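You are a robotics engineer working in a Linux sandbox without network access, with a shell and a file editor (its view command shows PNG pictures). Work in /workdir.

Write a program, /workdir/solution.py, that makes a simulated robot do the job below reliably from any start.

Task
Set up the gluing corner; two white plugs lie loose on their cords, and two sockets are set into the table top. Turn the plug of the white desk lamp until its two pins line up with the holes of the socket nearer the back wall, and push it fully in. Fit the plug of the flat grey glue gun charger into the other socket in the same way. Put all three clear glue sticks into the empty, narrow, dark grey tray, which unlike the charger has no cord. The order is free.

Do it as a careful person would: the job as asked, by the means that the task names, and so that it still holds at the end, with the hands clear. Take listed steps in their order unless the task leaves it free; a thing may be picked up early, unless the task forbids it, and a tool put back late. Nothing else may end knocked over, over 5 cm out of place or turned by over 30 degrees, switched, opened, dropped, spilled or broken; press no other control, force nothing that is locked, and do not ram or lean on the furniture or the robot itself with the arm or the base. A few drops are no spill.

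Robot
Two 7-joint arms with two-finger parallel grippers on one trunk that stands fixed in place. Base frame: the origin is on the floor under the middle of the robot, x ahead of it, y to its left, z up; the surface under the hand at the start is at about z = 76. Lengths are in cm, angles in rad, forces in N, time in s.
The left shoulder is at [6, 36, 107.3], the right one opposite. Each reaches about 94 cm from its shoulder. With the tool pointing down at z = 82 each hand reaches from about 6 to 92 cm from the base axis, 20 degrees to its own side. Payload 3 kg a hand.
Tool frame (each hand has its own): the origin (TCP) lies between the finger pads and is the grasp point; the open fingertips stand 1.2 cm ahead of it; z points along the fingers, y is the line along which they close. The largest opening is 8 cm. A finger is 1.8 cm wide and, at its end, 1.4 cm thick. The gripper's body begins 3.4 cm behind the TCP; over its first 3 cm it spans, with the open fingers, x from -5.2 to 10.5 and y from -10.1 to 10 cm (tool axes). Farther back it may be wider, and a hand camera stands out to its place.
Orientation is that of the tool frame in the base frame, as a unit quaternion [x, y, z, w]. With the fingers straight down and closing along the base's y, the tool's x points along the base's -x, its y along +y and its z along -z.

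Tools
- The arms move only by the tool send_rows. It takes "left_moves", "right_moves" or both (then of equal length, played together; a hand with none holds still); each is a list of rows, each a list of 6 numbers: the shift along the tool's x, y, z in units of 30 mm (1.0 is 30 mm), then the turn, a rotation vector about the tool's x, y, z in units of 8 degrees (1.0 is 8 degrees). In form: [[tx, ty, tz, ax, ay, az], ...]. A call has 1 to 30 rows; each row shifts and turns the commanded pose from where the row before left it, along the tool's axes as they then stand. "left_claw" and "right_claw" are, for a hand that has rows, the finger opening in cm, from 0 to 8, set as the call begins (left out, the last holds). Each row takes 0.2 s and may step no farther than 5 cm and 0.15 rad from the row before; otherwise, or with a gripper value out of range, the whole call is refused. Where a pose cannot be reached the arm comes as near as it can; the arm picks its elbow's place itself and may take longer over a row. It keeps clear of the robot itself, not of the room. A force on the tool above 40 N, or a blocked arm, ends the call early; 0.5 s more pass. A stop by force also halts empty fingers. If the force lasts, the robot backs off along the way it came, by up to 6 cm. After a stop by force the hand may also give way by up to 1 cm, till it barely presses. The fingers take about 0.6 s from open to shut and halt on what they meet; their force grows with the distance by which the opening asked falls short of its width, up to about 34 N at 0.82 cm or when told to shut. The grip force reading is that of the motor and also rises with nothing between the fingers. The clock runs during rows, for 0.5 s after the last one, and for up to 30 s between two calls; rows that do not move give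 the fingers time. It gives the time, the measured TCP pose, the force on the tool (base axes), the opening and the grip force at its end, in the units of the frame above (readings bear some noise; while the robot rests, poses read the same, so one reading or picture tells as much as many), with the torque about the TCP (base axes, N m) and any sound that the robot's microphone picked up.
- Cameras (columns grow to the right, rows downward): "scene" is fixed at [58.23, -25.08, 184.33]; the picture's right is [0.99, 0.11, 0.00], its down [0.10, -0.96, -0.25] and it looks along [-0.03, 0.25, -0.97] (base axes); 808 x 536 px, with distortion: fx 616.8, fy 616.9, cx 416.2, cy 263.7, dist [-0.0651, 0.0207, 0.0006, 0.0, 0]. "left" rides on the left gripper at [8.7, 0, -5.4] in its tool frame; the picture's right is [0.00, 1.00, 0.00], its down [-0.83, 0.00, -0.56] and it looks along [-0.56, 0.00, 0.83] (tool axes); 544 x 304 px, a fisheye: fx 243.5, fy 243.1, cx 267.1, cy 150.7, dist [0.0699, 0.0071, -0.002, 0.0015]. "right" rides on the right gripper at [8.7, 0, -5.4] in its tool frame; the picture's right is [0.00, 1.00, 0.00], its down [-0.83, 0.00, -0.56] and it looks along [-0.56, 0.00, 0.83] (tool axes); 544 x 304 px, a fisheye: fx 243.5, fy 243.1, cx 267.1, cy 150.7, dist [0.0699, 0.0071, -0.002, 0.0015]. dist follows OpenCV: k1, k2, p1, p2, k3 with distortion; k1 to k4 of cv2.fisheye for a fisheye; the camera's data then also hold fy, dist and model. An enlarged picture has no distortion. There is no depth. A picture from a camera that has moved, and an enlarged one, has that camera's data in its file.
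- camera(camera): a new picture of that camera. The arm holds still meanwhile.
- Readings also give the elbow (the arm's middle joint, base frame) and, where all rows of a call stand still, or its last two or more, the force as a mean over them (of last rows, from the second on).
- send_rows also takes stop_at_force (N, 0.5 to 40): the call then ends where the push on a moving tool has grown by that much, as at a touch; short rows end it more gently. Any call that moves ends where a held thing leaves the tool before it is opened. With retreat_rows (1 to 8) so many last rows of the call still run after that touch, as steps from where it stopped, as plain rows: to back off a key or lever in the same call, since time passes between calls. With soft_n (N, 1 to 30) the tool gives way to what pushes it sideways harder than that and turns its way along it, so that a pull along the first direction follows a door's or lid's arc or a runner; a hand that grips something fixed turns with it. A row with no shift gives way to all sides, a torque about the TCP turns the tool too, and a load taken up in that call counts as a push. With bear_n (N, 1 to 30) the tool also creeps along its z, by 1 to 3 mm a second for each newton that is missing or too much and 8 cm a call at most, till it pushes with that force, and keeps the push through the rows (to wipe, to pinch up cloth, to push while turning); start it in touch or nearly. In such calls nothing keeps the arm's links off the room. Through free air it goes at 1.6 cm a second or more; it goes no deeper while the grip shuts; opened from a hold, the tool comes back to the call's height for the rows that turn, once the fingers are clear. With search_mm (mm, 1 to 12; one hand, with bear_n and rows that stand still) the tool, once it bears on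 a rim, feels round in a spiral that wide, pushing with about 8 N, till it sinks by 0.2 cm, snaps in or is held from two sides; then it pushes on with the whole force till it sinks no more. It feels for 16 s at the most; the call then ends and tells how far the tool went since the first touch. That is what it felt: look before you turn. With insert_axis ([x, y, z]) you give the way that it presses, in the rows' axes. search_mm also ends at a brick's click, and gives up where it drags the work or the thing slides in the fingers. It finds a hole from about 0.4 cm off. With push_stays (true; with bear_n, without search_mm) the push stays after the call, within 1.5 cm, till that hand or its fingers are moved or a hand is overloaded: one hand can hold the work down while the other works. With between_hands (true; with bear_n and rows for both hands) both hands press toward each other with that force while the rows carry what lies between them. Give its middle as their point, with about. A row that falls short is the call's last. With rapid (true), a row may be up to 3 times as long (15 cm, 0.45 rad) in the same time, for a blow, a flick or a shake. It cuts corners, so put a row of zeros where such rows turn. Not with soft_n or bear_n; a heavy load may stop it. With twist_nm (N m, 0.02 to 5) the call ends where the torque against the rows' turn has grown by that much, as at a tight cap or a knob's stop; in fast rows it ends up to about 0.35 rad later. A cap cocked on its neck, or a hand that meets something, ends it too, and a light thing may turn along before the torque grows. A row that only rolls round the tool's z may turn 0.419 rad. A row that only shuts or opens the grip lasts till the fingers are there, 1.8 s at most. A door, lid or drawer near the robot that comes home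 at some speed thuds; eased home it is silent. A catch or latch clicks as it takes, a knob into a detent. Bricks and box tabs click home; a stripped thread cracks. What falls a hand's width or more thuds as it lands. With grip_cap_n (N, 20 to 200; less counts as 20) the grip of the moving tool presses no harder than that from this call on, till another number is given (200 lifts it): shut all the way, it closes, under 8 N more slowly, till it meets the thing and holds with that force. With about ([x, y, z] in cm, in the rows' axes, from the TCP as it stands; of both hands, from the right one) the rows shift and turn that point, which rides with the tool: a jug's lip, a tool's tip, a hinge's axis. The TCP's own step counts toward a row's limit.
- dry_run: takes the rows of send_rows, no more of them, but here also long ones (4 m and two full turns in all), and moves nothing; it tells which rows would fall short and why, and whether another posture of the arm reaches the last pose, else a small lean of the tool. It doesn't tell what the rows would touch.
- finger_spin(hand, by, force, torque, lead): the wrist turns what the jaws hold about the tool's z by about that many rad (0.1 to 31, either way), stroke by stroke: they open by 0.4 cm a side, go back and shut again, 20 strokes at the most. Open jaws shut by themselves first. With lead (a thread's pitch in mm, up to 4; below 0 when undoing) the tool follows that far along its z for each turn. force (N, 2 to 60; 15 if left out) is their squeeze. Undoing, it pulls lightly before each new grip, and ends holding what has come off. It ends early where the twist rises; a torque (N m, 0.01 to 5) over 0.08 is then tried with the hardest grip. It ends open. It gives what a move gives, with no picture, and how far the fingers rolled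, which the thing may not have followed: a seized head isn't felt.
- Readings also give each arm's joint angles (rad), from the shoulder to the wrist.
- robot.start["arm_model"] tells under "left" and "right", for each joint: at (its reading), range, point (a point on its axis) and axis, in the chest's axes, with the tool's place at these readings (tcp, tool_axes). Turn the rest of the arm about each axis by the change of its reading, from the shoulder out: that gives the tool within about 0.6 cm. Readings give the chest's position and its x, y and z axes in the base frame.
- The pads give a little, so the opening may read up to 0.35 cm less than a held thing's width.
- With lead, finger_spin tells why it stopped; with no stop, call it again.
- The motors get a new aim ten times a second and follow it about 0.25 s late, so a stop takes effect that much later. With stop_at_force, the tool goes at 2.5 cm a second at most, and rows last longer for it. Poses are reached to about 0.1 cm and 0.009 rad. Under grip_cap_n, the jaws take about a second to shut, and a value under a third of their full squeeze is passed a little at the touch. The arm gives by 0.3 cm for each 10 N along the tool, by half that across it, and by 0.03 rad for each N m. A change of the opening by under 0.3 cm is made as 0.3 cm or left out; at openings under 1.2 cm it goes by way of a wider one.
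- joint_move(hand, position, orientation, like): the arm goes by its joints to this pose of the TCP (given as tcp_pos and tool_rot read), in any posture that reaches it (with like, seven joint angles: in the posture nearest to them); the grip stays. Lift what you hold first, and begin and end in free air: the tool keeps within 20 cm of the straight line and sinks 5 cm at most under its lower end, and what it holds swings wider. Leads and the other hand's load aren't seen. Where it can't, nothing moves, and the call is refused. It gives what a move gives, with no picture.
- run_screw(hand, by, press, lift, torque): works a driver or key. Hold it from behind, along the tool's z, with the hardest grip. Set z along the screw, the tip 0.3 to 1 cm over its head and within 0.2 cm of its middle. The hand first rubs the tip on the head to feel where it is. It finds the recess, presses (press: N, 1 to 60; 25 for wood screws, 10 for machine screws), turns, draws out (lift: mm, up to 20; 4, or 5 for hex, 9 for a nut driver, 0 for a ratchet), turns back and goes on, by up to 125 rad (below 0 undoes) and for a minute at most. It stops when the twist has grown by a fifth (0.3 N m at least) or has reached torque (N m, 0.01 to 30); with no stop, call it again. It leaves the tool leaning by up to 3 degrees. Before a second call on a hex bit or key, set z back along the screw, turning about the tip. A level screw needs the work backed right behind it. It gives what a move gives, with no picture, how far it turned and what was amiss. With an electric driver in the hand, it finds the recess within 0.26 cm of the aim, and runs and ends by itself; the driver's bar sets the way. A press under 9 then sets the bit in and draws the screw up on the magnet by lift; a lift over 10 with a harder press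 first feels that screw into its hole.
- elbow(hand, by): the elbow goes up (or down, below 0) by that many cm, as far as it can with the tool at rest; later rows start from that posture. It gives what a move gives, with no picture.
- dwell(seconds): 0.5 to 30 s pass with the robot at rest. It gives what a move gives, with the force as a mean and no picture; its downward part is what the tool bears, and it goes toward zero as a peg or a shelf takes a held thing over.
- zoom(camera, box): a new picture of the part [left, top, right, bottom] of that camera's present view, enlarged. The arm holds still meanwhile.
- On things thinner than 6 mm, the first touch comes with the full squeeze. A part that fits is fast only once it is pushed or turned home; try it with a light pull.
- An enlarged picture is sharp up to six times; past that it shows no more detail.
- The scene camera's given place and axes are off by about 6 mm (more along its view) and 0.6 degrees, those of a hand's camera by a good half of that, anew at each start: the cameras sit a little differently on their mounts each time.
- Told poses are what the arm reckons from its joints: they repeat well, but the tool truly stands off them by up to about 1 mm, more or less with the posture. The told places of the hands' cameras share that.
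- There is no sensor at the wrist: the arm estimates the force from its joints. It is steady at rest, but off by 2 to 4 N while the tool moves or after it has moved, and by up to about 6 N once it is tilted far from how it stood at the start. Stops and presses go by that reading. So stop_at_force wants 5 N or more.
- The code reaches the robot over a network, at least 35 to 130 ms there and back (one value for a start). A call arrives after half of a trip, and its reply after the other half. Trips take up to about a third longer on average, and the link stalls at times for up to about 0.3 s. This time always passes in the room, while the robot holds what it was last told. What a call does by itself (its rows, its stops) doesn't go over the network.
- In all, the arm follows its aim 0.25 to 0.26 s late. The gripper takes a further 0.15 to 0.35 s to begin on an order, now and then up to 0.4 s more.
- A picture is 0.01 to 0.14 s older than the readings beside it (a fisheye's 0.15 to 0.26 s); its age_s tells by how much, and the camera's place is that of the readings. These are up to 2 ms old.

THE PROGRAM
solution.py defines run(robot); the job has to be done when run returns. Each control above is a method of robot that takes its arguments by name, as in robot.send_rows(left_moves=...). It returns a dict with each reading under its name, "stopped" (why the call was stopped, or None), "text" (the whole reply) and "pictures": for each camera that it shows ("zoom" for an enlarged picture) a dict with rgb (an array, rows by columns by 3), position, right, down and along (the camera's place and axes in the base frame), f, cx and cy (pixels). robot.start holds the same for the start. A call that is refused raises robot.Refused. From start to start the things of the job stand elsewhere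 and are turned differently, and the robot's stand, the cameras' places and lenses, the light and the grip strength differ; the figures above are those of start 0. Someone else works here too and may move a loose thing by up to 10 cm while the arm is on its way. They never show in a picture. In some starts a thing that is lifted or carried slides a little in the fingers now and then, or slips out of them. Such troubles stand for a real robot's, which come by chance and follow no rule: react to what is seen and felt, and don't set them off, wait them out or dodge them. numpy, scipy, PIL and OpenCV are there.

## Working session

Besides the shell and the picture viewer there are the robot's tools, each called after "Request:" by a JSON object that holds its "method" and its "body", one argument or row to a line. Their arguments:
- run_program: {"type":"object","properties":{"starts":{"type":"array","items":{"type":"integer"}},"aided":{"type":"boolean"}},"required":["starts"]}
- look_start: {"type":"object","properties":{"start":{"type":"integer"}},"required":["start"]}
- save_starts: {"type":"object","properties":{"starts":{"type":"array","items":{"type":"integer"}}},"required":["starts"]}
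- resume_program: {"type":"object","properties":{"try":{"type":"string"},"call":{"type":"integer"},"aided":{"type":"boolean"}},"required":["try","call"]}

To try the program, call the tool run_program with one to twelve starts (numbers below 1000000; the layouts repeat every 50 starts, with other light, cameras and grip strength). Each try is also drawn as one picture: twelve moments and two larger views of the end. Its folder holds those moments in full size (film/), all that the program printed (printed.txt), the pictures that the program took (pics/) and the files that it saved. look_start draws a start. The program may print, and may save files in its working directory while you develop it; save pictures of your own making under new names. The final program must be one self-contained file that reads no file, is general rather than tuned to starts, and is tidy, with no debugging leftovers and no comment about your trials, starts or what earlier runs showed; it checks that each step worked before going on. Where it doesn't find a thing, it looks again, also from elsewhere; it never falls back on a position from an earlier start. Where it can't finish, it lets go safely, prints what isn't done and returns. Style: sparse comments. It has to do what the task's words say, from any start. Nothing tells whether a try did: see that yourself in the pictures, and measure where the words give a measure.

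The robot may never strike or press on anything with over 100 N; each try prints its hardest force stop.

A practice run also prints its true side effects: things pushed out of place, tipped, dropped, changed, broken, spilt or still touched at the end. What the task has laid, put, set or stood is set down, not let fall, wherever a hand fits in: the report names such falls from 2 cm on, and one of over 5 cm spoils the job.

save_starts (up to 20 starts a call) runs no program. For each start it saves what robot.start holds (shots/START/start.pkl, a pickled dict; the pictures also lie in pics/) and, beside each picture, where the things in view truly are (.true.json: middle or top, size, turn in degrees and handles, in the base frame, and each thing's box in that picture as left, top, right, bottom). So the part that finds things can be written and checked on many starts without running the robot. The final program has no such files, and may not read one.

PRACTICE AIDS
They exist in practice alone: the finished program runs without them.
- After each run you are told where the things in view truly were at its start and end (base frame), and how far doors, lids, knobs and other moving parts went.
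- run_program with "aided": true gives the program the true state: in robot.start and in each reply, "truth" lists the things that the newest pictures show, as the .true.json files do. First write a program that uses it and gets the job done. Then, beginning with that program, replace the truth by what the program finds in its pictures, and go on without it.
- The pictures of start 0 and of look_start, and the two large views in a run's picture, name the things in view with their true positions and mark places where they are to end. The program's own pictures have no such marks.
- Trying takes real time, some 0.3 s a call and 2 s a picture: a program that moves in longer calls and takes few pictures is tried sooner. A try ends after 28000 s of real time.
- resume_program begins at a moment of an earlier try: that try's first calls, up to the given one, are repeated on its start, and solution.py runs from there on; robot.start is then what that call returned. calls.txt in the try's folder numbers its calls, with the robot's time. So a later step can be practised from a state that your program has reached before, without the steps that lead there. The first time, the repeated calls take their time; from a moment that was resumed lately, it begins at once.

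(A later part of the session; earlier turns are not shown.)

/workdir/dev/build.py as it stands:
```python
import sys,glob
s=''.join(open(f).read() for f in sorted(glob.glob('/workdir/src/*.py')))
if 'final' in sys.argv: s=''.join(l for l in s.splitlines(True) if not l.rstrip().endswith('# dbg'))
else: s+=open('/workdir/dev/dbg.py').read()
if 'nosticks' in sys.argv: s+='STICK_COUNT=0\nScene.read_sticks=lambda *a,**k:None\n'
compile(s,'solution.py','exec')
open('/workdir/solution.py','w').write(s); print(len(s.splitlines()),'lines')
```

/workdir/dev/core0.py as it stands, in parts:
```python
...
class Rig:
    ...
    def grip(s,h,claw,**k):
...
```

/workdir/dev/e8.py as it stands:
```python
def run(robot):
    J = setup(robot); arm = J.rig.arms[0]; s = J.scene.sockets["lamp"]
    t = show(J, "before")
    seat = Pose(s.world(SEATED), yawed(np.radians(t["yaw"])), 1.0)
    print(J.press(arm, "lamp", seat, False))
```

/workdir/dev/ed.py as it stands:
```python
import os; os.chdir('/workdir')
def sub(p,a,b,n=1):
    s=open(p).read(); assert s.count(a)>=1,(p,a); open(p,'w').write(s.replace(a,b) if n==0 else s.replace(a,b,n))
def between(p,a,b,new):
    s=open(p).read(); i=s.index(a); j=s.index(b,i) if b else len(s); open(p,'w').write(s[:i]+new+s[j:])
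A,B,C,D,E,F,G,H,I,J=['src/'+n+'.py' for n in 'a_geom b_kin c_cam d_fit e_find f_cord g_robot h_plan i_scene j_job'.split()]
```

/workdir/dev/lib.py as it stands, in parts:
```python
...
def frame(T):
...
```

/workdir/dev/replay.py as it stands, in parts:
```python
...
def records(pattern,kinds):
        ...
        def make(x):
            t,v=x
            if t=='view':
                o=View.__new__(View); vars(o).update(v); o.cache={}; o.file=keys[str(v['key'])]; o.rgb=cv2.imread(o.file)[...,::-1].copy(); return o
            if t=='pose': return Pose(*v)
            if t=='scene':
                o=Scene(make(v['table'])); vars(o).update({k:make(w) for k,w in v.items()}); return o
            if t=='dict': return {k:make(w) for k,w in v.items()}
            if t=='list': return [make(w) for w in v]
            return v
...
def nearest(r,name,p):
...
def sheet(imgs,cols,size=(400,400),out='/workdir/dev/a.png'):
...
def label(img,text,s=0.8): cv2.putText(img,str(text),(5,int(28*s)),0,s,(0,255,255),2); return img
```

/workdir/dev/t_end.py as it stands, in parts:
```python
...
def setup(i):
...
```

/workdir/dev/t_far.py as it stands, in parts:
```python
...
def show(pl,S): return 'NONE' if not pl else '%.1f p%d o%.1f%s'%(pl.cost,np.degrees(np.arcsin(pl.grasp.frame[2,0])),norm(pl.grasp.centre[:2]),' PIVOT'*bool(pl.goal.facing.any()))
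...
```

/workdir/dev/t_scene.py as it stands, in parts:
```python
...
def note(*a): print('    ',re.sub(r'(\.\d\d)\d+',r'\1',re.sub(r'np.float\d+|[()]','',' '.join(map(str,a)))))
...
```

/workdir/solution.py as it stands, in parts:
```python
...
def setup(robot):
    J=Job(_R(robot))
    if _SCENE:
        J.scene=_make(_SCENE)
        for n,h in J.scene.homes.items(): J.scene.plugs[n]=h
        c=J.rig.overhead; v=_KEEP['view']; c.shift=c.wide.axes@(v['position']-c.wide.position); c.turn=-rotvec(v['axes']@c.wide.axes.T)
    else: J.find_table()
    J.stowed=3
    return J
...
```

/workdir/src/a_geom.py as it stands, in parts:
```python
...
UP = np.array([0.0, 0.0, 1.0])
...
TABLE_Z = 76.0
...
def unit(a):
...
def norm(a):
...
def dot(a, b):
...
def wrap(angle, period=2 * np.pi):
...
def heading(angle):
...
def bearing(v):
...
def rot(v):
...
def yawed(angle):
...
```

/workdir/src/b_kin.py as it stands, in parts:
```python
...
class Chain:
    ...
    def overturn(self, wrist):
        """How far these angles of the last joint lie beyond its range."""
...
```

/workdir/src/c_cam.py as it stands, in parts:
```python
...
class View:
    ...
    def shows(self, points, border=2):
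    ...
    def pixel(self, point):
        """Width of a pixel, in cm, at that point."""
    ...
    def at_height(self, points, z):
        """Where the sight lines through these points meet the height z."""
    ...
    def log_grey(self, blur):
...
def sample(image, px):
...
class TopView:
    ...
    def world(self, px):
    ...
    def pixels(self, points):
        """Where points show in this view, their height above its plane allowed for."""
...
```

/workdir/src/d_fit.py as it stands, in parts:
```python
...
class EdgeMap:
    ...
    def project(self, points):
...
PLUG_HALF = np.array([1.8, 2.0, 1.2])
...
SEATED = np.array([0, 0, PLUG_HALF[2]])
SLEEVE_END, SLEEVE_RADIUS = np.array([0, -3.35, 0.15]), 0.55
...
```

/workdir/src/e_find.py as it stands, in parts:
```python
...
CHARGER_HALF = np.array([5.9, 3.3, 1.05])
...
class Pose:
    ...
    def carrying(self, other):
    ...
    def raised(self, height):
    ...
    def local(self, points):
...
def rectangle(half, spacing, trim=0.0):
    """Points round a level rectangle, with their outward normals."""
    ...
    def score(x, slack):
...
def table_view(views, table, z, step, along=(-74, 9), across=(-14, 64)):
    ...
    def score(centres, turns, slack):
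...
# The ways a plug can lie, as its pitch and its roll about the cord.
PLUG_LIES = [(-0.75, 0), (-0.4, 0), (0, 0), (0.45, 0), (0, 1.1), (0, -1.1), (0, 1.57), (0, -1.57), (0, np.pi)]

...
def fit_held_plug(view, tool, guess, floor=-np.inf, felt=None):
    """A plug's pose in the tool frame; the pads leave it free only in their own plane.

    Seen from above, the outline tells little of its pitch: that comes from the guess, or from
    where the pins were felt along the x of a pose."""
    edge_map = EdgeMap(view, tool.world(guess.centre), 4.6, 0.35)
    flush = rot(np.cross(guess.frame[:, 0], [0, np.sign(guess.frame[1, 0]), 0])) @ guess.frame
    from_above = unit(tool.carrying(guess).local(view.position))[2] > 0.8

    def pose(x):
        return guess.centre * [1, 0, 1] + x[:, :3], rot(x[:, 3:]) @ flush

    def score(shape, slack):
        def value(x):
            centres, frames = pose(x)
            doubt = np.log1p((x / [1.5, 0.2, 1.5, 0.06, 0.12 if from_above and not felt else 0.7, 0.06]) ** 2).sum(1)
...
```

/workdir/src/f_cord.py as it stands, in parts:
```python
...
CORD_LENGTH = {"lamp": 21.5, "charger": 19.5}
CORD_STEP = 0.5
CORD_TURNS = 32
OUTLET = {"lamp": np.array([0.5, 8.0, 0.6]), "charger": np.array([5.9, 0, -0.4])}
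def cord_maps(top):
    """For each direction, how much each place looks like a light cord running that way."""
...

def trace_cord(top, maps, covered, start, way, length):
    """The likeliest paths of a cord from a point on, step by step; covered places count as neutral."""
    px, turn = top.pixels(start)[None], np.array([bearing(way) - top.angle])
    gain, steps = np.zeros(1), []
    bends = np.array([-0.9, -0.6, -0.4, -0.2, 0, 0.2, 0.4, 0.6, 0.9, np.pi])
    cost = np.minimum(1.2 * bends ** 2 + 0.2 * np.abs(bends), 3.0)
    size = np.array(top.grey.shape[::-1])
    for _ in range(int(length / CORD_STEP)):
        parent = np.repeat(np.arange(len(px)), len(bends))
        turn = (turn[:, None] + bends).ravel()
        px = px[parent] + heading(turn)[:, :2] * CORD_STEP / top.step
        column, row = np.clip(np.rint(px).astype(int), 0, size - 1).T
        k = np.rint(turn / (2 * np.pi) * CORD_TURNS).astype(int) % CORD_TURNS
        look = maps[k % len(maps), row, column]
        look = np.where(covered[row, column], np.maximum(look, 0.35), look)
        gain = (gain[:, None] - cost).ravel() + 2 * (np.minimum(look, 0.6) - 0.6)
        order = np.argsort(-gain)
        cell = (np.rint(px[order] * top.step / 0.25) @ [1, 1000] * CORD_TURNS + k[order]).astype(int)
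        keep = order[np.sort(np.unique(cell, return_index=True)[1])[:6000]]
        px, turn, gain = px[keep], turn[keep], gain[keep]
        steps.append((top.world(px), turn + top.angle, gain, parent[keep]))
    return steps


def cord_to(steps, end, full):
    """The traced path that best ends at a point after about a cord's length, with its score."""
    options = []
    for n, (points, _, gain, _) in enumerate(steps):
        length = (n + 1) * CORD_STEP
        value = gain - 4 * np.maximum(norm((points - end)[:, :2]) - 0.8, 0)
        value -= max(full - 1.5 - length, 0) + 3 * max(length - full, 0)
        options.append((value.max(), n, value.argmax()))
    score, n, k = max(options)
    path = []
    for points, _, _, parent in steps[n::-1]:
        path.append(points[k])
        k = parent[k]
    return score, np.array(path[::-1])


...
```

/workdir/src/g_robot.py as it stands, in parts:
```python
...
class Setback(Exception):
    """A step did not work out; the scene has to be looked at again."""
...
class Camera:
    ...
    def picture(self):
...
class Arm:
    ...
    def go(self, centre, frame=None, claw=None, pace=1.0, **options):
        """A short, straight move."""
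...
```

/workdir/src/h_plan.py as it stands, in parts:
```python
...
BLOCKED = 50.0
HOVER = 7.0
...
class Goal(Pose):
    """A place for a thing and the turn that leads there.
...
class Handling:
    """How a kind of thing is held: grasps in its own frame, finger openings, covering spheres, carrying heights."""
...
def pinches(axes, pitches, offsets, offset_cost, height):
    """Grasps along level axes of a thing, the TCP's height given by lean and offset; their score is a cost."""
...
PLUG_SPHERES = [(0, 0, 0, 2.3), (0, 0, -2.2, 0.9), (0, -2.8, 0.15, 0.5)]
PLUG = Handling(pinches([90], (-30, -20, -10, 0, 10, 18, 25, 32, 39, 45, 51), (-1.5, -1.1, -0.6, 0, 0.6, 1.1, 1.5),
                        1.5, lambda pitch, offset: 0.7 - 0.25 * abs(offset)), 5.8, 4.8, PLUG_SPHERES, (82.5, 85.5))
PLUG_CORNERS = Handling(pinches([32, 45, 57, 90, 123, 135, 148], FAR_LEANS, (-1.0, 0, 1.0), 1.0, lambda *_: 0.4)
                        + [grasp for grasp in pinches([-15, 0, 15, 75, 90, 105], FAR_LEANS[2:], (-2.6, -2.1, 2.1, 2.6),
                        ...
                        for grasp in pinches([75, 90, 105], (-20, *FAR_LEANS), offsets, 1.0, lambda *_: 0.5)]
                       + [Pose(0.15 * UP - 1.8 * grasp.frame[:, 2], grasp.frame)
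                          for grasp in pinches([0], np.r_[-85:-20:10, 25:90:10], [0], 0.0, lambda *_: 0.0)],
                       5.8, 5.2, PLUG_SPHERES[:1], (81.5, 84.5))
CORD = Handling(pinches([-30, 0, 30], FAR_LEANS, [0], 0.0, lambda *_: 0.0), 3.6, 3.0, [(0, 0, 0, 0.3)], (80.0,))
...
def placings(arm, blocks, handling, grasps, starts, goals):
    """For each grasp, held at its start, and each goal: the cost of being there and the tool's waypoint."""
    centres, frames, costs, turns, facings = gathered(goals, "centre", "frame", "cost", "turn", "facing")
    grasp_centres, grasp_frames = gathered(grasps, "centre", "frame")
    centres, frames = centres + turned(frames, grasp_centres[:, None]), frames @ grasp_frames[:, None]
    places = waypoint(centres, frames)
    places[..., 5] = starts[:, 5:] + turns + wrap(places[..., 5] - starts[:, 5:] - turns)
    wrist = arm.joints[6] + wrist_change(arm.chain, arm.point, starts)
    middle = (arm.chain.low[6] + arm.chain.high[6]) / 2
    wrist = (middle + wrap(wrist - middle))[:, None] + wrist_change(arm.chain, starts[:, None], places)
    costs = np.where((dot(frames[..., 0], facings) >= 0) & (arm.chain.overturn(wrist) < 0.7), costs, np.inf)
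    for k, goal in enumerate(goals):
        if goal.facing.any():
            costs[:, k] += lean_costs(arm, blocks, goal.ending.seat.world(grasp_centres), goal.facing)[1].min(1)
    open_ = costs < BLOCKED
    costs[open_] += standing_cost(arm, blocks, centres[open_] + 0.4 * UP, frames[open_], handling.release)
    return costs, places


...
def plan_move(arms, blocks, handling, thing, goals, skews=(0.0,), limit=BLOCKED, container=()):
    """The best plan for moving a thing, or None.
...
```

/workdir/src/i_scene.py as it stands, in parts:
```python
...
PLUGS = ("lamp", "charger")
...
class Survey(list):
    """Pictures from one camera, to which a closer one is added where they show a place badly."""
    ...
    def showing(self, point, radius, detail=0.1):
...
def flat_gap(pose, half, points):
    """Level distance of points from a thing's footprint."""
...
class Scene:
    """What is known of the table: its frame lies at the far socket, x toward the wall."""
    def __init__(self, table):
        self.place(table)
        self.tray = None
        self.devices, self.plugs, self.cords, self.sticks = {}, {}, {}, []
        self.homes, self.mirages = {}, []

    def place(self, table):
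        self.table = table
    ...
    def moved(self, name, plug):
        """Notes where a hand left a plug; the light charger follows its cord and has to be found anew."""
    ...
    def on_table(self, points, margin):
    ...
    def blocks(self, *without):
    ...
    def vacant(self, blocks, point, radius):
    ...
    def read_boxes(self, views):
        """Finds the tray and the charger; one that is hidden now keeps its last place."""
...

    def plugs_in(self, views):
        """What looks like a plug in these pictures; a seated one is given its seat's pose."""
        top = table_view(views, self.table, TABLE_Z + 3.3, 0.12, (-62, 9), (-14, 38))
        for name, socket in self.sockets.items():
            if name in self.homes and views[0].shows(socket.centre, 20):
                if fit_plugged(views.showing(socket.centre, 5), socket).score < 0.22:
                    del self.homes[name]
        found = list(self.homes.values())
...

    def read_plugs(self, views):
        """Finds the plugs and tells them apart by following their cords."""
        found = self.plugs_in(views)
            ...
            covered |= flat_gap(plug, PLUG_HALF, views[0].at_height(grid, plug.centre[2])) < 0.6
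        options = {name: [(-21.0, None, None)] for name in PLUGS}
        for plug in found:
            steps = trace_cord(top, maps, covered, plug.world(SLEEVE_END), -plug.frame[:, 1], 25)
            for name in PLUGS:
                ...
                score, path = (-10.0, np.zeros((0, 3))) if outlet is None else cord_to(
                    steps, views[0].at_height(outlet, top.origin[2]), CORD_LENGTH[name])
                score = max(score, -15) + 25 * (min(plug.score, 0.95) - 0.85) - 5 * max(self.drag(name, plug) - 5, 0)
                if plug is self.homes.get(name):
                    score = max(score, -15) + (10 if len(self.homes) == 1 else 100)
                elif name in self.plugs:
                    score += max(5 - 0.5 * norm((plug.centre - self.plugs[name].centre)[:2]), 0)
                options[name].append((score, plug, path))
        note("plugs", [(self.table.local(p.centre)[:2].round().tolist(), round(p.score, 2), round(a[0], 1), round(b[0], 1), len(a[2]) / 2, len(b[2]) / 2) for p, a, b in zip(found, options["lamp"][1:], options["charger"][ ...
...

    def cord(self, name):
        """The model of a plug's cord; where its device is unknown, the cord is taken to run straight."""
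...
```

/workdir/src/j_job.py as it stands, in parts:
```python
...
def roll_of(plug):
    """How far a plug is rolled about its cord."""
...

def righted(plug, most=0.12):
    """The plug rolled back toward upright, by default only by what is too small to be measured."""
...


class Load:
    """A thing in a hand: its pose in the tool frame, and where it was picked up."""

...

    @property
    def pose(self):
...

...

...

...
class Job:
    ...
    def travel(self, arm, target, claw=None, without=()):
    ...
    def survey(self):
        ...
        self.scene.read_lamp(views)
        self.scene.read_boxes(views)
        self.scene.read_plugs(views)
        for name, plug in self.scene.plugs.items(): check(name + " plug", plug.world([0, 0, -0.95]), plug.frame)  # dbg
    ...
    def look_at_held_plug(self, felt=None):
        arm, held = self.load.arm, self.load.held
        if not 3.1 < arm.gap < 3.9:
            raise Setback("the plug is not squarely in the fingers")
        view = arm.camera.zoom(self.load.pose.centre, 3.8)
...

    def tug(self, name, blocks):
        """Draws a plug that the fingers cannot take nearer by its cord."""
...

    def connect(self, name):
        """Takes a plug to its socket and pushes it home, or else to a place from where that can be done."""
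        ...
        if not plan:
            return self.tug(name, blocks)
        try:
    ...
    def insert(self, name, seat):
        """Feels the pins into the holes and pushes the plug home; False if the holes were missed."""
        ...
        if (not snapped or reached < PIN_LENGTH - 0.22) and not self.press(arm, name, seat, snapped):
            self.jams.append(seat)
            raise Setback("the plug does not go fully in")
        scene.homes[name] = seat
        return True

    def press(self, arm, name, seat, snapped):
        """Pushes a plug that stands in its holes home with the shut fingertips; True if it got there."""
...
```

View /workdir/dev/a.png

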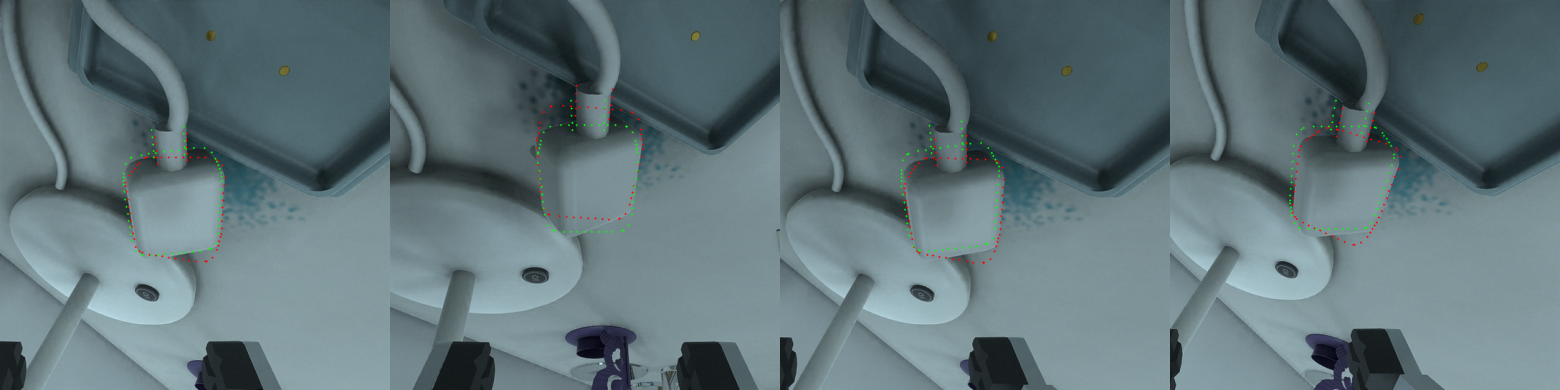

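```bash
cd /workdir/dev; cat > t4.py <<'E'
from rp import *
imgs=[]
for run,ks in (('031_start429',(0,2,3)),('031_start408',(0,1,2)),('034_start418',(0,8,-1))):
    R=list(records(run,['survey']))
    for k in ks:
        r=R[k]; im=r.views[0].rgb[...,::-1].copy()
        c=r.scene.devices.get('charger')
        if c:
            v=Survey(None,r.views).showing(c.centre,7); p=v.project(c.centre); h=int(8/v.pixel(c.centre))
            im[-260:,:260]=cv2.resize(cv2.getRectSubPix(v.rgb[...,::-1].copy(),(2*h,2*h),tuple(map(float,p))),(260,260))
        imgs.append(label(im,'%d %s'%(r.start,list(r.scene.homes))))
sheet(imgs,3,(530,352))
E
python3 t4.py
```

```text
(no output)
```

View /workdir/dev/a.png

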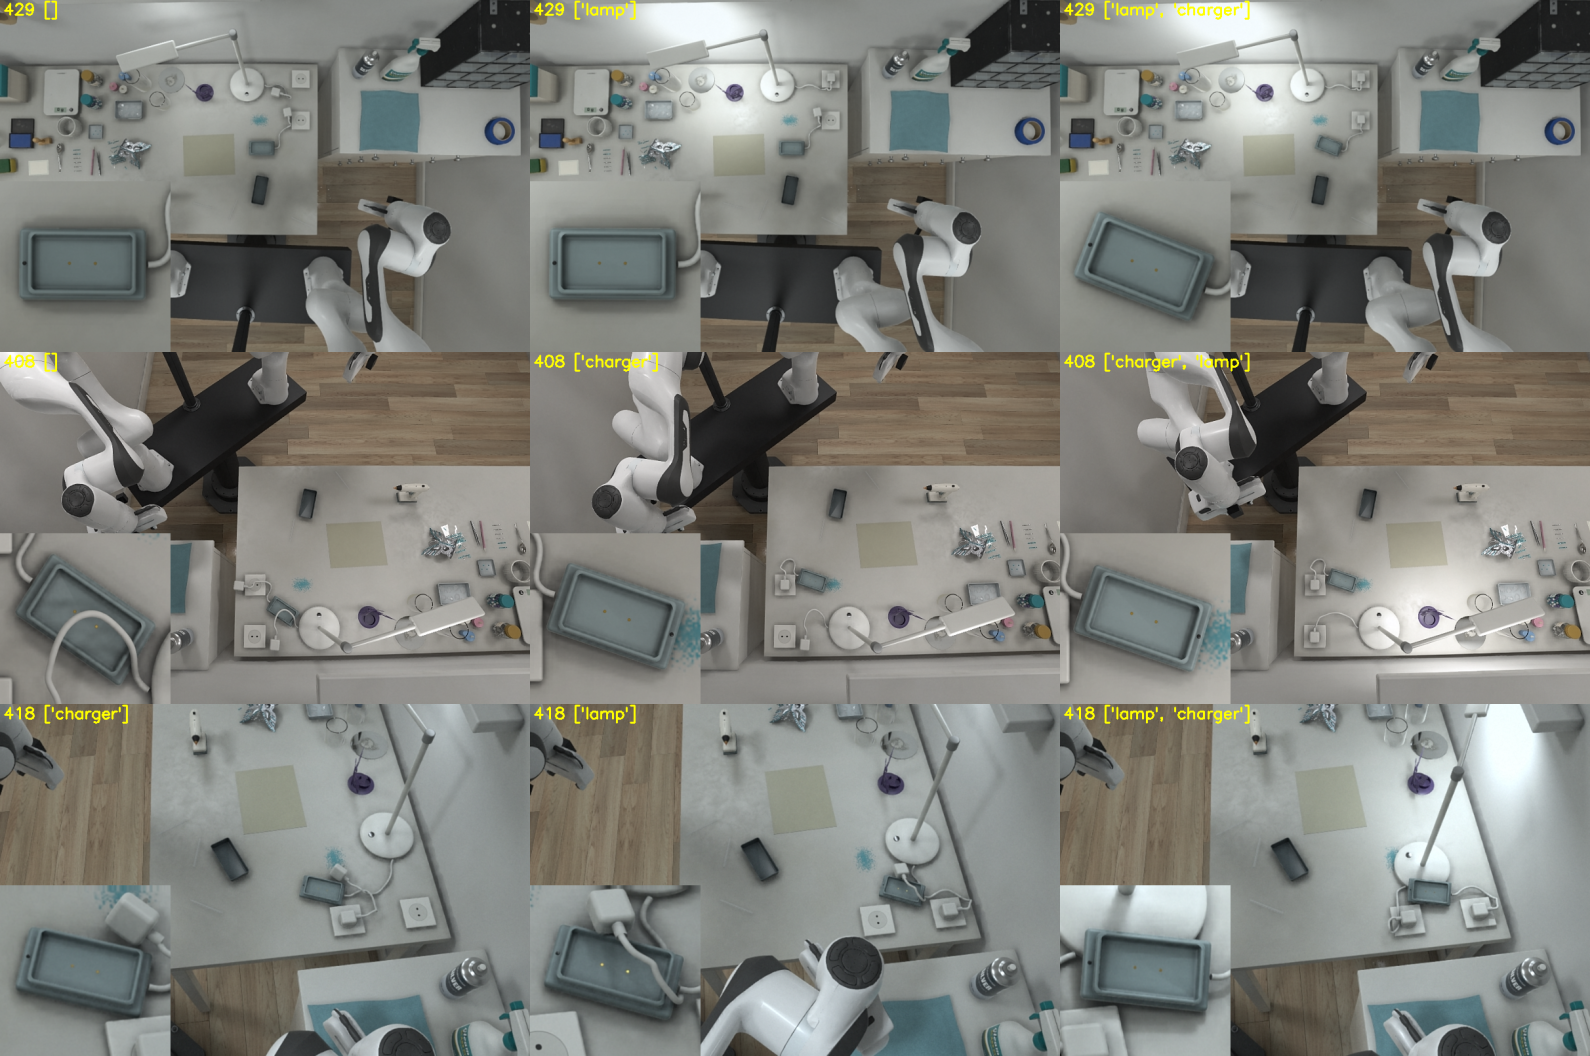

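```bash
cd /workdir/dev; sed -n 30,118p ../src/c_cam.py | grep -n "def \|class " ; cat > t5.py <<'E'
from rp import *
import multiprocessing as mp
def glow(S,a,b):
    lamp=S.devices.get('lamp')
    if not lamp: return None
    u,v=np.meshgrid(np.arange(-70,8,2.),np.arange(-8,90,2.))
    pts=S.table.world(np.stack([u,v,0*u],-1)).reshape(-1,3); pts=pts[b.shows(pts)]
    w=1/(1+(norm((pts-lamp.world([5,-25,0]))[:,:2])/35)**2)**2
    d=sample(b.log_grey(2)-a.log_grey(2),b.project(pts))
    near,far=w>np.percentile(w,88),w<np.percentile(w,50)
    dw=np.median(w[near])-np.median(w[far])
    return dw,(np.median(d[near])-np.median(d[far]))/dw
def one(run):
    out=[]; R=list(records(run,['survey']))
    for k,r in enumerate(R[1:]):
        t=nearest(r,'lamp plug',np.zeros(3))
        if not t: continue
        on=t['centre'][2]<77.45 and t['tilt']<5
        g=glow(r.scene,R[0].views[0],r.views[0])
        out.append((run,k+1,on,t['centre'][2],g))
    return out
if __name__=='__main__':
    runs=[os.path.basename(p) for p in sorted(glob.glob('/workdir/runs/02[0-8]*')+glob.glob('/workdir/runs/031*'))]
    with mp.Pool(2) as p: O=sum(p.map(one,runs),[])
    print('nolamp',{o[0] for o in O if o[4] is None}); O=[o for o in O if o[4]]
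    for on in (True,False):
        X=sorted([o for o in O if o[2]==on],key=lambda o:o[4][1]*(1 if on else -1)); print(on,len(X),np.percentile([o[4][1] for o in X],[0,5,50,95,100]),min(o[4][0] for o in X))
        for o in X[:8]: print('  ',o[:4],np.round(o[4],2))
E
OMP_NUM_THREADS=1 timeout 550 python3 t5.py
```

```text
12:    def shows(self, points, border=2):
16:    def pixel(self, point):
20:    def at_height(self, points, z):
25:    def log_grey(self, blur):
33:def sample(image, px):
41:class TopView:
44:    def __init__(self, views, origin, angle, x_range, y_range, step):
72:    def world(self, px):
75:    def pixels(self, points):
81:    def blurred(self, cm, image=None):
84:    def grid(self):multiprocessing.pool.RemoteTraceback: 
"""
Traceback (most recent call last):
  File "/workdir/dev/t5.py", line 14, in one
    out=[]; R=list(records(run,['survey']))
              ~~~~^^^^^^^^^^^^^^^^^^^^^^^^^
  File "/workdir/dev/replay.py", line 28, in records
    r=types.SimpleNamespace(**make(things)); r.kind,r.n,r.truth,r.run=kind,n,tr or [],os.path.basename(run); r.start=int(run.split('start')[-1]); yield r
                              ~~~~^^^^^^^^
  File "/workdir/dev/replay.py", line 20, in make
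    if t=='dict': return {k:make(w) for k,w in v.items()}
                            ~~~~^^^
  File "/workdir/dev/replay.py", line 21, in make
    if t=='list': return [make(w) for w in v]
                          ~~~~^^^
  File "/workdir/dev/replay.py", line 16, in make
    o=View.__new__(View); vars(o).update(v); o.cache={}; o.file=keys[str(v['key'])]; o.rgb=cv2.imread(o.file)[...,::-1].copy(); return o
                                                                ~~~~^^^^^^^^^^^^^^^
KeyError: '1911184'
"""

The above exception was the direct cause of the following exception:

Traceback (most recent call last):
  File "/workdir/dev/t5.py", line 24, in <module>
    with mp.Pool(2) as p: O=sum(p.map(one,runs),[])
                                ~~~~~^^^^^^^^^^
KeyError: '1911184'
```

```bash
cd /workdir/dev; python3 - <<'E'
s=open('replay.py').read()
s=s.replace("""                    r=types.SimpleNamespace(**make(things)); r.kind""","""                    try: r=types.SimpleNamespace(**make(things))
                    except KeyError: break
                    r.kind""")
open('replay.py','w').write(s)
E
OMP_NUM_THREADS=1 timeout 550 python3 t5.py
```

```text
[ WARN:0@0.333] global loadsave.cpp:275 findDecoder imread_('/workdir/runs/021_start343/pics/012_scene.png'): can't open/read file: check file path/integrity
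[ WARN:0@0.338] global loadsave.cpp:275 findDecoder imread_('/workdir/runs/021_start334/pics/011_scene.png'): can't open/read file: check file path/integrity
multiprocessing.pool.RemoteTraceback: 
"""
Traceback (most recent call last):
  File "/workdir/dev/t5.py", line 14, in one
    out=[]; R=list(records(run,['survey']))
              ~~~~^^^^^^^^^^^^^^^^^^^^^^^^^
  File "/workdir/dev/replay.py", line 28, in records
    try: r=types.SimpleNamespace(**make(things))
                                   ~~~~^^^^^^^^
  File "/workdir/dev/replay.py", line 20, in make
    if t=='dict': return {k:make(w) for k,w in v.items()}
                            ~~~~^^^
  File "/workdir/dev/replay.py", line 21, in make
    if t=='list': return [make(w) for w in v]
                          ~~~~^^^
  File "/workdir/dev/replay.py", line 16, in make
    o=View.__new__(View); vars(o).update(v); o.cache={}; o.file=keys[str(v['key'])]; o.rgb=cv2.imread(o.file)[...,::-1].copy(); return o
                                                                                           ~~~~~~~~~~~~~~~~~~^^^^^^^^^^
TypeError: 'NoneType' object is not subscriptable
"""

The above exception was the direct cause of the following exception:

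Traceback (most recent call last):
  File "/workdir/dev/t5.py", line 24, in <module>
    with mp.Pool(2) as p: O=sum(p.map(one,runs),[])
                                ~~~~~^^^^^^^^^^
TypeError: 'NoneType' object is not subscriptable
```

```bash
cd /workdir/dev; sed -i 's/except KeyError: break/except (KeyError,TypeError): break/' replay.py; df -h /workdir | tail -1; for d in ../runs/*; do n=$(ls $d/pics 2>/dev/null| wc -l); [ $n -gt 0 ] && echo -n "$(basename $d | sed 's/_start/:/') "; done; echo; OMP_NUM_THREADS=1 timeout 550 python3 t5.py 2>&1 | grep -v WARN
```

```text
/dev/vda        252G  3.7G   78G   5% /
022:443 023:301 023:302 023:303 023:304 023:305 023:306 023:307 023:309 023:320 023:327 023:332 023:348 024:400 025:408 025:410 025:412 025:413 025:414 025:418 025:419 025:424 025:429 025:446 025:447 025:449 026:408 027:309 028:411 028:432 029:432 030:500 030:501 031:302 031:309 031:408 031:418 031:429 031:449 032:449 033:449 034:418 
nolamp set()
True 44 [0.38 0.4  0.42 0.56 0.79] 0.17097133322199368
   ('023_start307', 4, True, 77.2) [0.71 0.38]
   ('025_start419', 2, True, 77.2) [0.72 0.4 ]
   ('025_start419', 3, True, 77.2) [0.72 0.4 ]
   ('028_start411', 5, True, 77.2) [0.72 0.4 ]
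   ('023_start303', 3, True, 77.2) [0.74 0.4 ]
   ('023_start303', 2, True, 77.2) [0.74 0.41]
   ('031_start302', 2, True, 77.2) [0.72 0.41]
   ('031_start302', 3, True, 77.2) [0.72 0.41]
False 153 [-0.07 -0.01 -0.    0.01  0.02] 0.10229891459498384
   ('028_start432', 5, False, 77.8) [0.72 0.02]
   ('028_start432', 6, False, 77.8) [0.72 0.02]
   ('023_start320', 13, False, 78.7) [0.71 0.01]
   ('028_start432', 4, False, 78.0) [0.72 0.01]
   ('023_start320', 12, False, 78.7) [0.71 0.01]
   ('023_start320', 15, False, 78.7) [0.71 0.01]
   ('023_start320', 6, False, 78.7) [0.71 0.01]
   ('023_start320', 16, False, 78.3) [0.71 0.01]
```

```bash
cd /workdir; python3 - <<'E'
import sys; sys.path.insert(0,'dev')
from ed import *
sub(E,"PLUG_LIES = [(-0.75, 0), (-0.4, 0), (0, 0), (0.45, 0), (0, 1.1), (0, -1.1), (0, 1.57), (0, -1.57), (0, np.pi)]",
 "PLUG_LIES = ([(pitch, 0) for pitch in (-0.75, -0.4, 0, 0.45)]\n             + [(0, roll) for roll in (-1.57, -1.05, -0.55, 0.55, 1.05, 1.57, np.pi)])")
sub(E,"""    flush = rot(np.cross(guess.frame[:, 0], [0, np.sign(guess.frame[1, 0]), 0])) @ guess.frame
""","""    pinched = guess.frame[:, np.abs(guess.frame[1]).argmax()]
    flush = rot(np.cross(pinched, [0, np.sign(pinched[1]), 0])) @ guess.frame
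""")
sub(H,"""PLUG = Handling(pinches([90], (-30, -20, -10, 0, 10, 18, 25, 32, 39, 45, 51), (-1.5, -1.1, -0.6, 0, 0.6, 1.1, 1.5),
                        1.5, lambda pitch, offset: 0.7 - 0.25 * abs(offset)), 5.8, 4.8, PLUG_SPHERES, (82.5, 85.5))
""","""END_PINCHES = [Pose(0.15 * UP - 1.8 * grasp.frame[:, 2], grasp.frame, 12.0)
               for grasp in pinches([0], np.r_[-85:-20:10, 25:90:10], [0], 0.0, lambda *_: 0.0)]
PLUG = Handling(pinches([90], (-30, -20, -10, 0, 10, 18, 25, 32, 39, 45, 51), (-1.5, -1.1, -0.6, 0, 0.6, 1.1, 1.5),
                        1.5, lambda pitch, offset: 0.7 - 0.25 * abs(offset)) + END_PINCHES,
                5.8, 4.8, PLUG_SPHERES, (82.5, 85.5))
""")
sub(H,"""                       + [Pose(0.15 * UP - 1.8 * grasp.frame[:, 2], grasp.frame)
                          for grasp in pinches([0], np.r_[-85:-20:10, 25:90:10], [0], 0.0, lambda *_: 0.0)],
""","""                       + [Pose(grasp.centre, grasp.frame) for grasp in END_PINCHES],
""")
sub(H,"""    costs = np.where((dot(frames[..., 0], facings) >= 0) & (arm.chain.overturn(wrist) < 0.7), costs, np.inf)
""","""    facing = dot(frames[..., 0], facings) >= 0.5 * norm(facings)
    costs = np.where(facing & (arm.chain.overturn(wrist) < 0.7), costs, np.inf)
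""")
between(J,"def righted(","class Load",'''def righted(plug, most=None):
    """The plug rolled back toward upright, by default only if its roll is too small to be measured."""
    roll = roll_of(plug)
    most = max(0.3 - abs(roll), 0) if most is None else most
    return Pose(plug.centre, plug.frame @ rot([0, -np.clip(roll, -most, most), 0]), plug.score)


''')
sub(J,"        if not 3.1 < arm.gap < 3.9:\n","        if not -0.5 < arm.gap - 2 * PLUG_HALF[np.abs(held.frame[1]).argmax()] < 0.3:\n")
sub(J,"""        self.scene.read_boxes(views)
""","""        self.scene.read_light(views[0])
        self.scene.read_boxes(views)
""")
sub(I,"""        self.homes, self.mirages = {}, []
""","""        self.homes, self.mirages = {}, []
        self.unlit, self.told_apart = None, False
""")
sub(I,"""    def plugs_in(self, views):""",'''    def glow(self, view):
        """How much brighter the table has become under the lamp's head; not a number if that is out of sight."""
        u, v = np.meshgrid(np.arange(-70, 8, 2.0), np.arange(-8, 90, 2.0))
        points = self.table.world(np.stack([u, v, 0 * u], -1))
        points = points[view.shows(points)]
        share = (1 + (norm(points - self.devices["lamp"].world([5, -25, 0])) / 35) ** 2) ** -2
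        change = sample(view.log_grey(2) - self.unlit.log_grey(2), view.project(points))
        near, far = share >= np.percentile(share, 88), share <= np.median(share)
        expected, seen = (np.median(values[near]) - np.median(values[far]) for values in (share, change))
        return seen / expected if expected > 0.08 else np.nan

    def read_light(self, view):
        """The lamp shines once its plug is in a socket, which shows whether the first plug was rightly named."""
        self.unlit = self.unlit or view
        if len(self.homes) != 1 or self.told_apart or "lamp" not in self.devices:
            return
        glow, self.told_apart = self.glow(view), True
        note("glow", glow)  # dbg
        loose = "lamp" not in self.plugs or norm((self.plugs["lamp"].centre - self.table.centre)[:2]) > 2
        if glow < 0.08 if "lamp" in self.homes else glow > 0.25 and loose:
            note("SETBACK swapped")  # dbg
            self.plugs = {name: self.plugs[other] for name, other in zip(PLUGS, PLUGS[::-1]) if other in self.plugs}
            self.homes.clear()

    def plugs_in(self, views):''')
sub(I,"""                    score = max(score, -15) + (10 if len(self.homes) == 1 else 100)
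                elif name in self.plugs:
                    score += max(5 - 0.5 * norm((plug.centre - self.plugs[name].centre)[:2]), 0)
""","""                    score = 100.0
                elif name in self.plugs:
                    strayed = norm((plug.centre - self.plugs[name].centre)[:2])
                    score += (20 if self.told_apart else 5) * max(1 - strayed / 10, 0)
""")
E
python3 dev/build.py nosticks; sed -n 76,103p runs/031_start309/calls.txt | grep -n zoom; cat dev/mo.py; ls runs/031_start309/pics/*.png | sed -n 35,60p | xargs -n1 basename | tr '\n' ' '
```

```text
2531 lines
1:76 135.5 s zoom
2:77 135.8 s zoom
4:79 137.8 s zoom
15:90 153.8 s zoom
28:103 172.4 s zoom
# mo.py RUN cols first[:last] : montage of a run's pictures
import sys,glob,cv2,numpy as np
F=sorted(glob.glob(glob.glob('/workdir/runs/'+sys.argv[1]+'*')[-1]+'/pics/*.png')); F=F[slice(*[int(x) if x else None for x in sys.argv[3].split(':')])]
c=int(sys.argv[2]); W=1560//c; H=int(W*float(sys.argv[4] if len(sys.argv)>4 else 0.62)); I=[]
for f in F:
    im=cv2.imread(f); s=min(W/im.shape[1],H/im.shape[0]); im=cv2.resize(im,None,fx=s,fy=s,interpolation=cv2.INTER_AREA)[:H,:W]; o=np.zeros((H,W,3),np.uint8); o[:im.shape[0],:im.shape[1]]=np.clip(im*(150/np.median(im)),0,255); cv2.putText(o,f.split('/')[-1][:-4],(4,16),0,0.55,(0,255,255),2); I.append(o)
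I+=[I[0]*0]*(-len(I)%c); cv2.imwrite('/workdir/dev/a.png',np.vstack([np.hstack(I[i:i+c]) for i in range(0,len(I),c)]))
092_zoom.png 093_zoom.png 095_zoom.png 108_zoom.png 123_zoom.png 126_scene.png 127_zoom.png 128_zoom.png 129_zoom.png 130_zoom.png 131_zoom.png 132_zoom.png 135_zoom.png 139_zoom.png 141_zoom.png 145_zoom.png 146_zoom.png 148_zoom.png 161_zoom.png 177_zoom.png 179_scene.png 180_zoom.png 181_zoom.png 182_zoom.png 183_zoom.png 184_zoom.png 
```

```bash
cd /workdir; python3 - <<'E'
import sys; sys.path.insert(0,'dev')
from ed import *
X='/workdir/dev/exp.py'
sub(X,"    if t=='pose': return Pose(*v)\n","    if t=='pose': return Pose(*v)\n    if t=='view': return None\n")
sub(X,"        c=J.rig.overhead;","        J.scene.told_apart=bool(J.scene.homes); c=J.rig.overhead;")
E
python3 dev/mo.py 031_start309 5 21:36 0.9
```

```text
(no output)
```

View /workdir/dev/a.png

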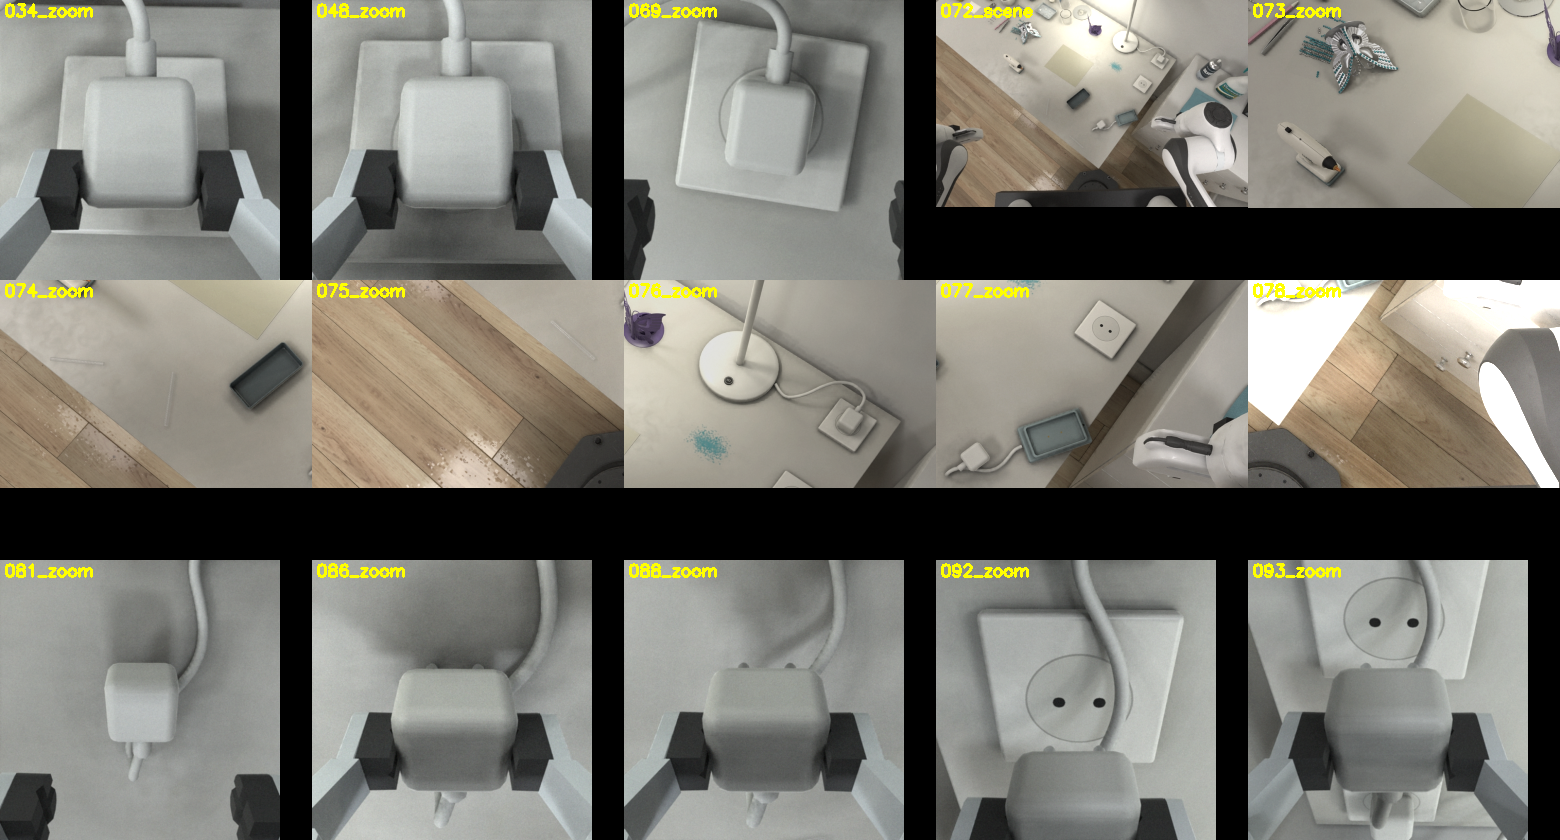

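```bash
cd /workdir; python3 - <<'E'
import sys; sys.path.insert(0,'dev')
from ed import *
sub(F,'''def trace_cord(top, maps, covered, start, way, length):
    """The likeliest paths of a cord from a point on, step by step; covered places count as neutral."""
    px, turn = top.pixels(start)[None], np.array([bearing(way) - top.angle])
    gain, steps = np.zeros(1), []
''','''def trace_cord(top, maps, covered, starts, ways, length):
    """The likeliest paths of a cord from one of these points on, step by step; covered places count as neutral."""
    px, turn = top.pixels(np.atleast_2d(starts)), bearing(np.atleast_2d(ways)) - top.angle
    gain, steps = np.zeros(len(px)), []
''')
between(I,"    def read_plugs(","        options = {name",'''    def tracer(self, views, plugs):
        """A function that follows cords through these pictures."""
        top = table_view(views, self.table, CORD_Z, 0.08, (-66, 9), (-14, 40))
        grid = top.grid()
        covered = ~(self.on_table(grid, -0.5) & top.seen)
        if "charger" in self.devices:
            covered |= flat_gap(self.devices["charger"], CHARGER_HALF, grid) < 0.4
        for plug in plugs:
            covered |= flat_gap(plug, PLUG_HALF, views[0].at_height(grid, plug.centre[2])) < 0.6
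        return functools.partial(trace_cord, top, cord_maps(top), covered)

    def caught_strand(self, name, plug, views):
        """The part of a cord that comes out from under its own plug."""
        rim, ways = rectangle(PLUG_HALF + 0.5, 0.3)
        front = rim[:, 1] > -PLUG_HALF[1]
        steps = self.tracer(views, [plug])(plug.world(rim[front]), ways[front] @ plug.frame.T, 15)
        return cord_to(steps, self.outlet(name), 8, 15)[1]

    def read_plugs(self, views):
        """Finds the plugs and tells them apart by following their cords."""
        found = self.plugs_in(views)
        trace = self.tracer(views, found)
''')
sub(I,"            steps = trace_cord(top, maps, covered, plug.world(SLEEVE_END), -plug.frame[:, 1], 25)","            steps = trace(plug.world(SLEEVE_END), -plug.frame[:, 1], 25)")
sub(I,"steps, views[0].at_height(outlet, top.origin[2]), CORD_LENGTH[name])","steps, views[0].at_height(outlet, CORD_Z), CORD_LENGTH[name] - 1.5, CORD_LENGTH[name])")
sub(F,'''def cord_to(steps, end, full):
    """The traced path that best ends at a point after about a cord's length, with its score."""''','''def cord_to(steps, end, least, most):
    """The traced path of about this length that best ends at a point, if that is known, with its score."""''')
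sub(F,"""        value = gain - 4 * np.maximum(norm((points - end)[:, :2]) - 0.8, 0)
        value -= max(full - 1.5 - length, 0) + 3 * max(length - full, 0)
""","""        value = gain - max(least - length, 0) - 3 * max(length - most, 0)
        if end is not None:
            value -= 4 * np.maximum(norm((points - end)[:, :2]) - 0.8, 0)
""")
sub(F,"CORD_STEP = 0.5\n","CORD_STEP, CORD_Z = 0.5, TABLE_Z + 1\n")
between(J,"    def tug(","    def connect(",'''    def pull_cord(self, path, blocks, goals_for, heights):
        """Pinches a cord somewhere along a path, at the first of these heights where it runs, and pulls it to a goal."""
        arm, best = self.rig.arms[0], None
        for k in range(1, len(path) - 1):
            bit = Pose(path[k] + 1.5 * UP, yawed(bearing(path[k + 1] - path[k - 1])))
            goals = goals_for(k * CORD_STEP, bit)
            plan = goals and plan_move([arm], blocks, CORD, bit, goals, limit=best.cost if best else BLOCKED)
            if plan:
                best, tool = plan, bit.carrying(plan.grasp)
        if not best:
            raise Setback("the cord cannot be reached")
        target = best.goal.carrying(best.grasp)
        note("tug", self.scene.table.local(tool.centre), self.scene.table.local(target.centre), best.cost, np.degrees(tool.tilt), np.degrees(best.goal.turn))  # dbg
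        self.travel(arm, tool.raised(HOVER), CORD.opening)
        for height in heights:
            arm.grip(CORD.opening)
            arm.go(tool.centre + height * UP, pace=0.4, stop_at_force=10)
            arm.grip(0)
            arm.camera.picture(); note("pinch", height, arm.gap)  # dbg
            if arm.gap > 0.2:
                lift = max(height + 1, 0.5) * UP
                arm.go(tool.centre + lift, pace=0.4)
                arm.go(target.centre + lift, target.frame, pace=0.4, stop_at_force=12)
                arm.go(arm.pose.centre - 1.6 * UP, pace=0.4, stop_at_force=10)
                arm.camera.picture(); note("tugged", arm.gap)  # dbg
                break
        arm.grip(CORD.release)
        arm.go(arm.pose.centre + HOVER * UP, pace=0.5)
        arm.camera.picture()  # dbg

    def draw_nearer(self, name, blocks):
        """Draws a plug that the fingers cannot take nearer by its cord."""
        scene = self.scene
        path, outlet = scene.cords[name], scene.outlet(name)
        out = (scene.plugs[name].centre - self.rig.arms[0].chain.shoulder) * [1, 1, 0]
        shifts = [far * heading(way) for far in (4, 7, 10) for way in np.arange(16) * np.pi / 8]

        def goals_for(along, bit):
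            slack = len(path) * CORD_STEP - along - 1.5
            return [Goal(Pose(bit.centre + shift, bit.frame), 12 + 0.4 * along + norm(out + shift) - norm(out), 0.0)
                    for shift in shifts if norm(out + shift) < norm(out) - 2
                    and scene.vacant(blocks, bit.centre + shift, 1.5)
                    and (outlet is None or norm(bit.centre + shift - outlet) < slack)]

        self.pull_cord(path[:-11], blocks, goals_for, (2.5, 0.8, -0.8))

    def free_cord(self, name, seat):
        """Draws a cord out from under its plug and lays it behind the plate, whose edge then holds it back."""
        path = self.scene.caught_strand(name, seat, self.survey())[:12]
        side = np.sign(seat.local(path[0])[0])
        note("strand", seat.local(path[::3])[:, :2])  # dbg

        def goals_for(along, bit):
            length = norm((bit.centre - seat.world([0, -5, 0]))[:2])
            way = seat.frame @ unit([side, -0.35, 0])
            place = np.r_[(seat.world([0, -5, 0]) + length * way)[:2], bit.centre[2]]
            turn = wrap(bearing(way) - bearing(bit.frame[:, 0]))
            return [Goal(Pose(place, yawed(share * turn) @ bit.frame), along + 2 - 2 * share, share * turn)
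                    for share in (0, 0.5, 1)]

        self.pull_cord(path, self.scene.blocks("charger"), goals_for, (-0.2, -1.0))

''')
sub(J,"            return self.tug(name, blocks)","            return self.draw_nearer(name, blocks)")
sub(J,"""            self.jams.append(seat)
            raise Setback("the plug does not go fully in")
""","""            self.jams.append(seat)
            scene.moved(name, seat)
            self.free_cord(name, seat)
            if not self.press(arm, name, seat, snapped):
                raise Setback("the plug does not go fully in")
""")
open('dev/e8.py','w').write('''
def run(robot):
    J = setup(robot); arm = J.rig.arms[0]; s = J.scene.sockets["charger"]; Scene.read_sticks=lambda *a,**k:None
    t = show(J, "before", "charger plug")
    seat = Pose(s.world(SEATED), yawed(np.radians(t["yaw"])), 1.0)
    J.free_cord("charger", seat)
    print(J.press(arm, "charger", seat, False)); arm.camera.picture()
''')
E
grep -n "def unit" -A3 src/a_geom.py; python3 dev/exp.py dev/e8.py 031_start309 2
```

```text
23:def unit(a):
24-    a = np.asarray(a, float)
25-    return a / np.maximum(np.linalg.norm(a, axis=-1, keepdims=True), 1e-12)
26-
```

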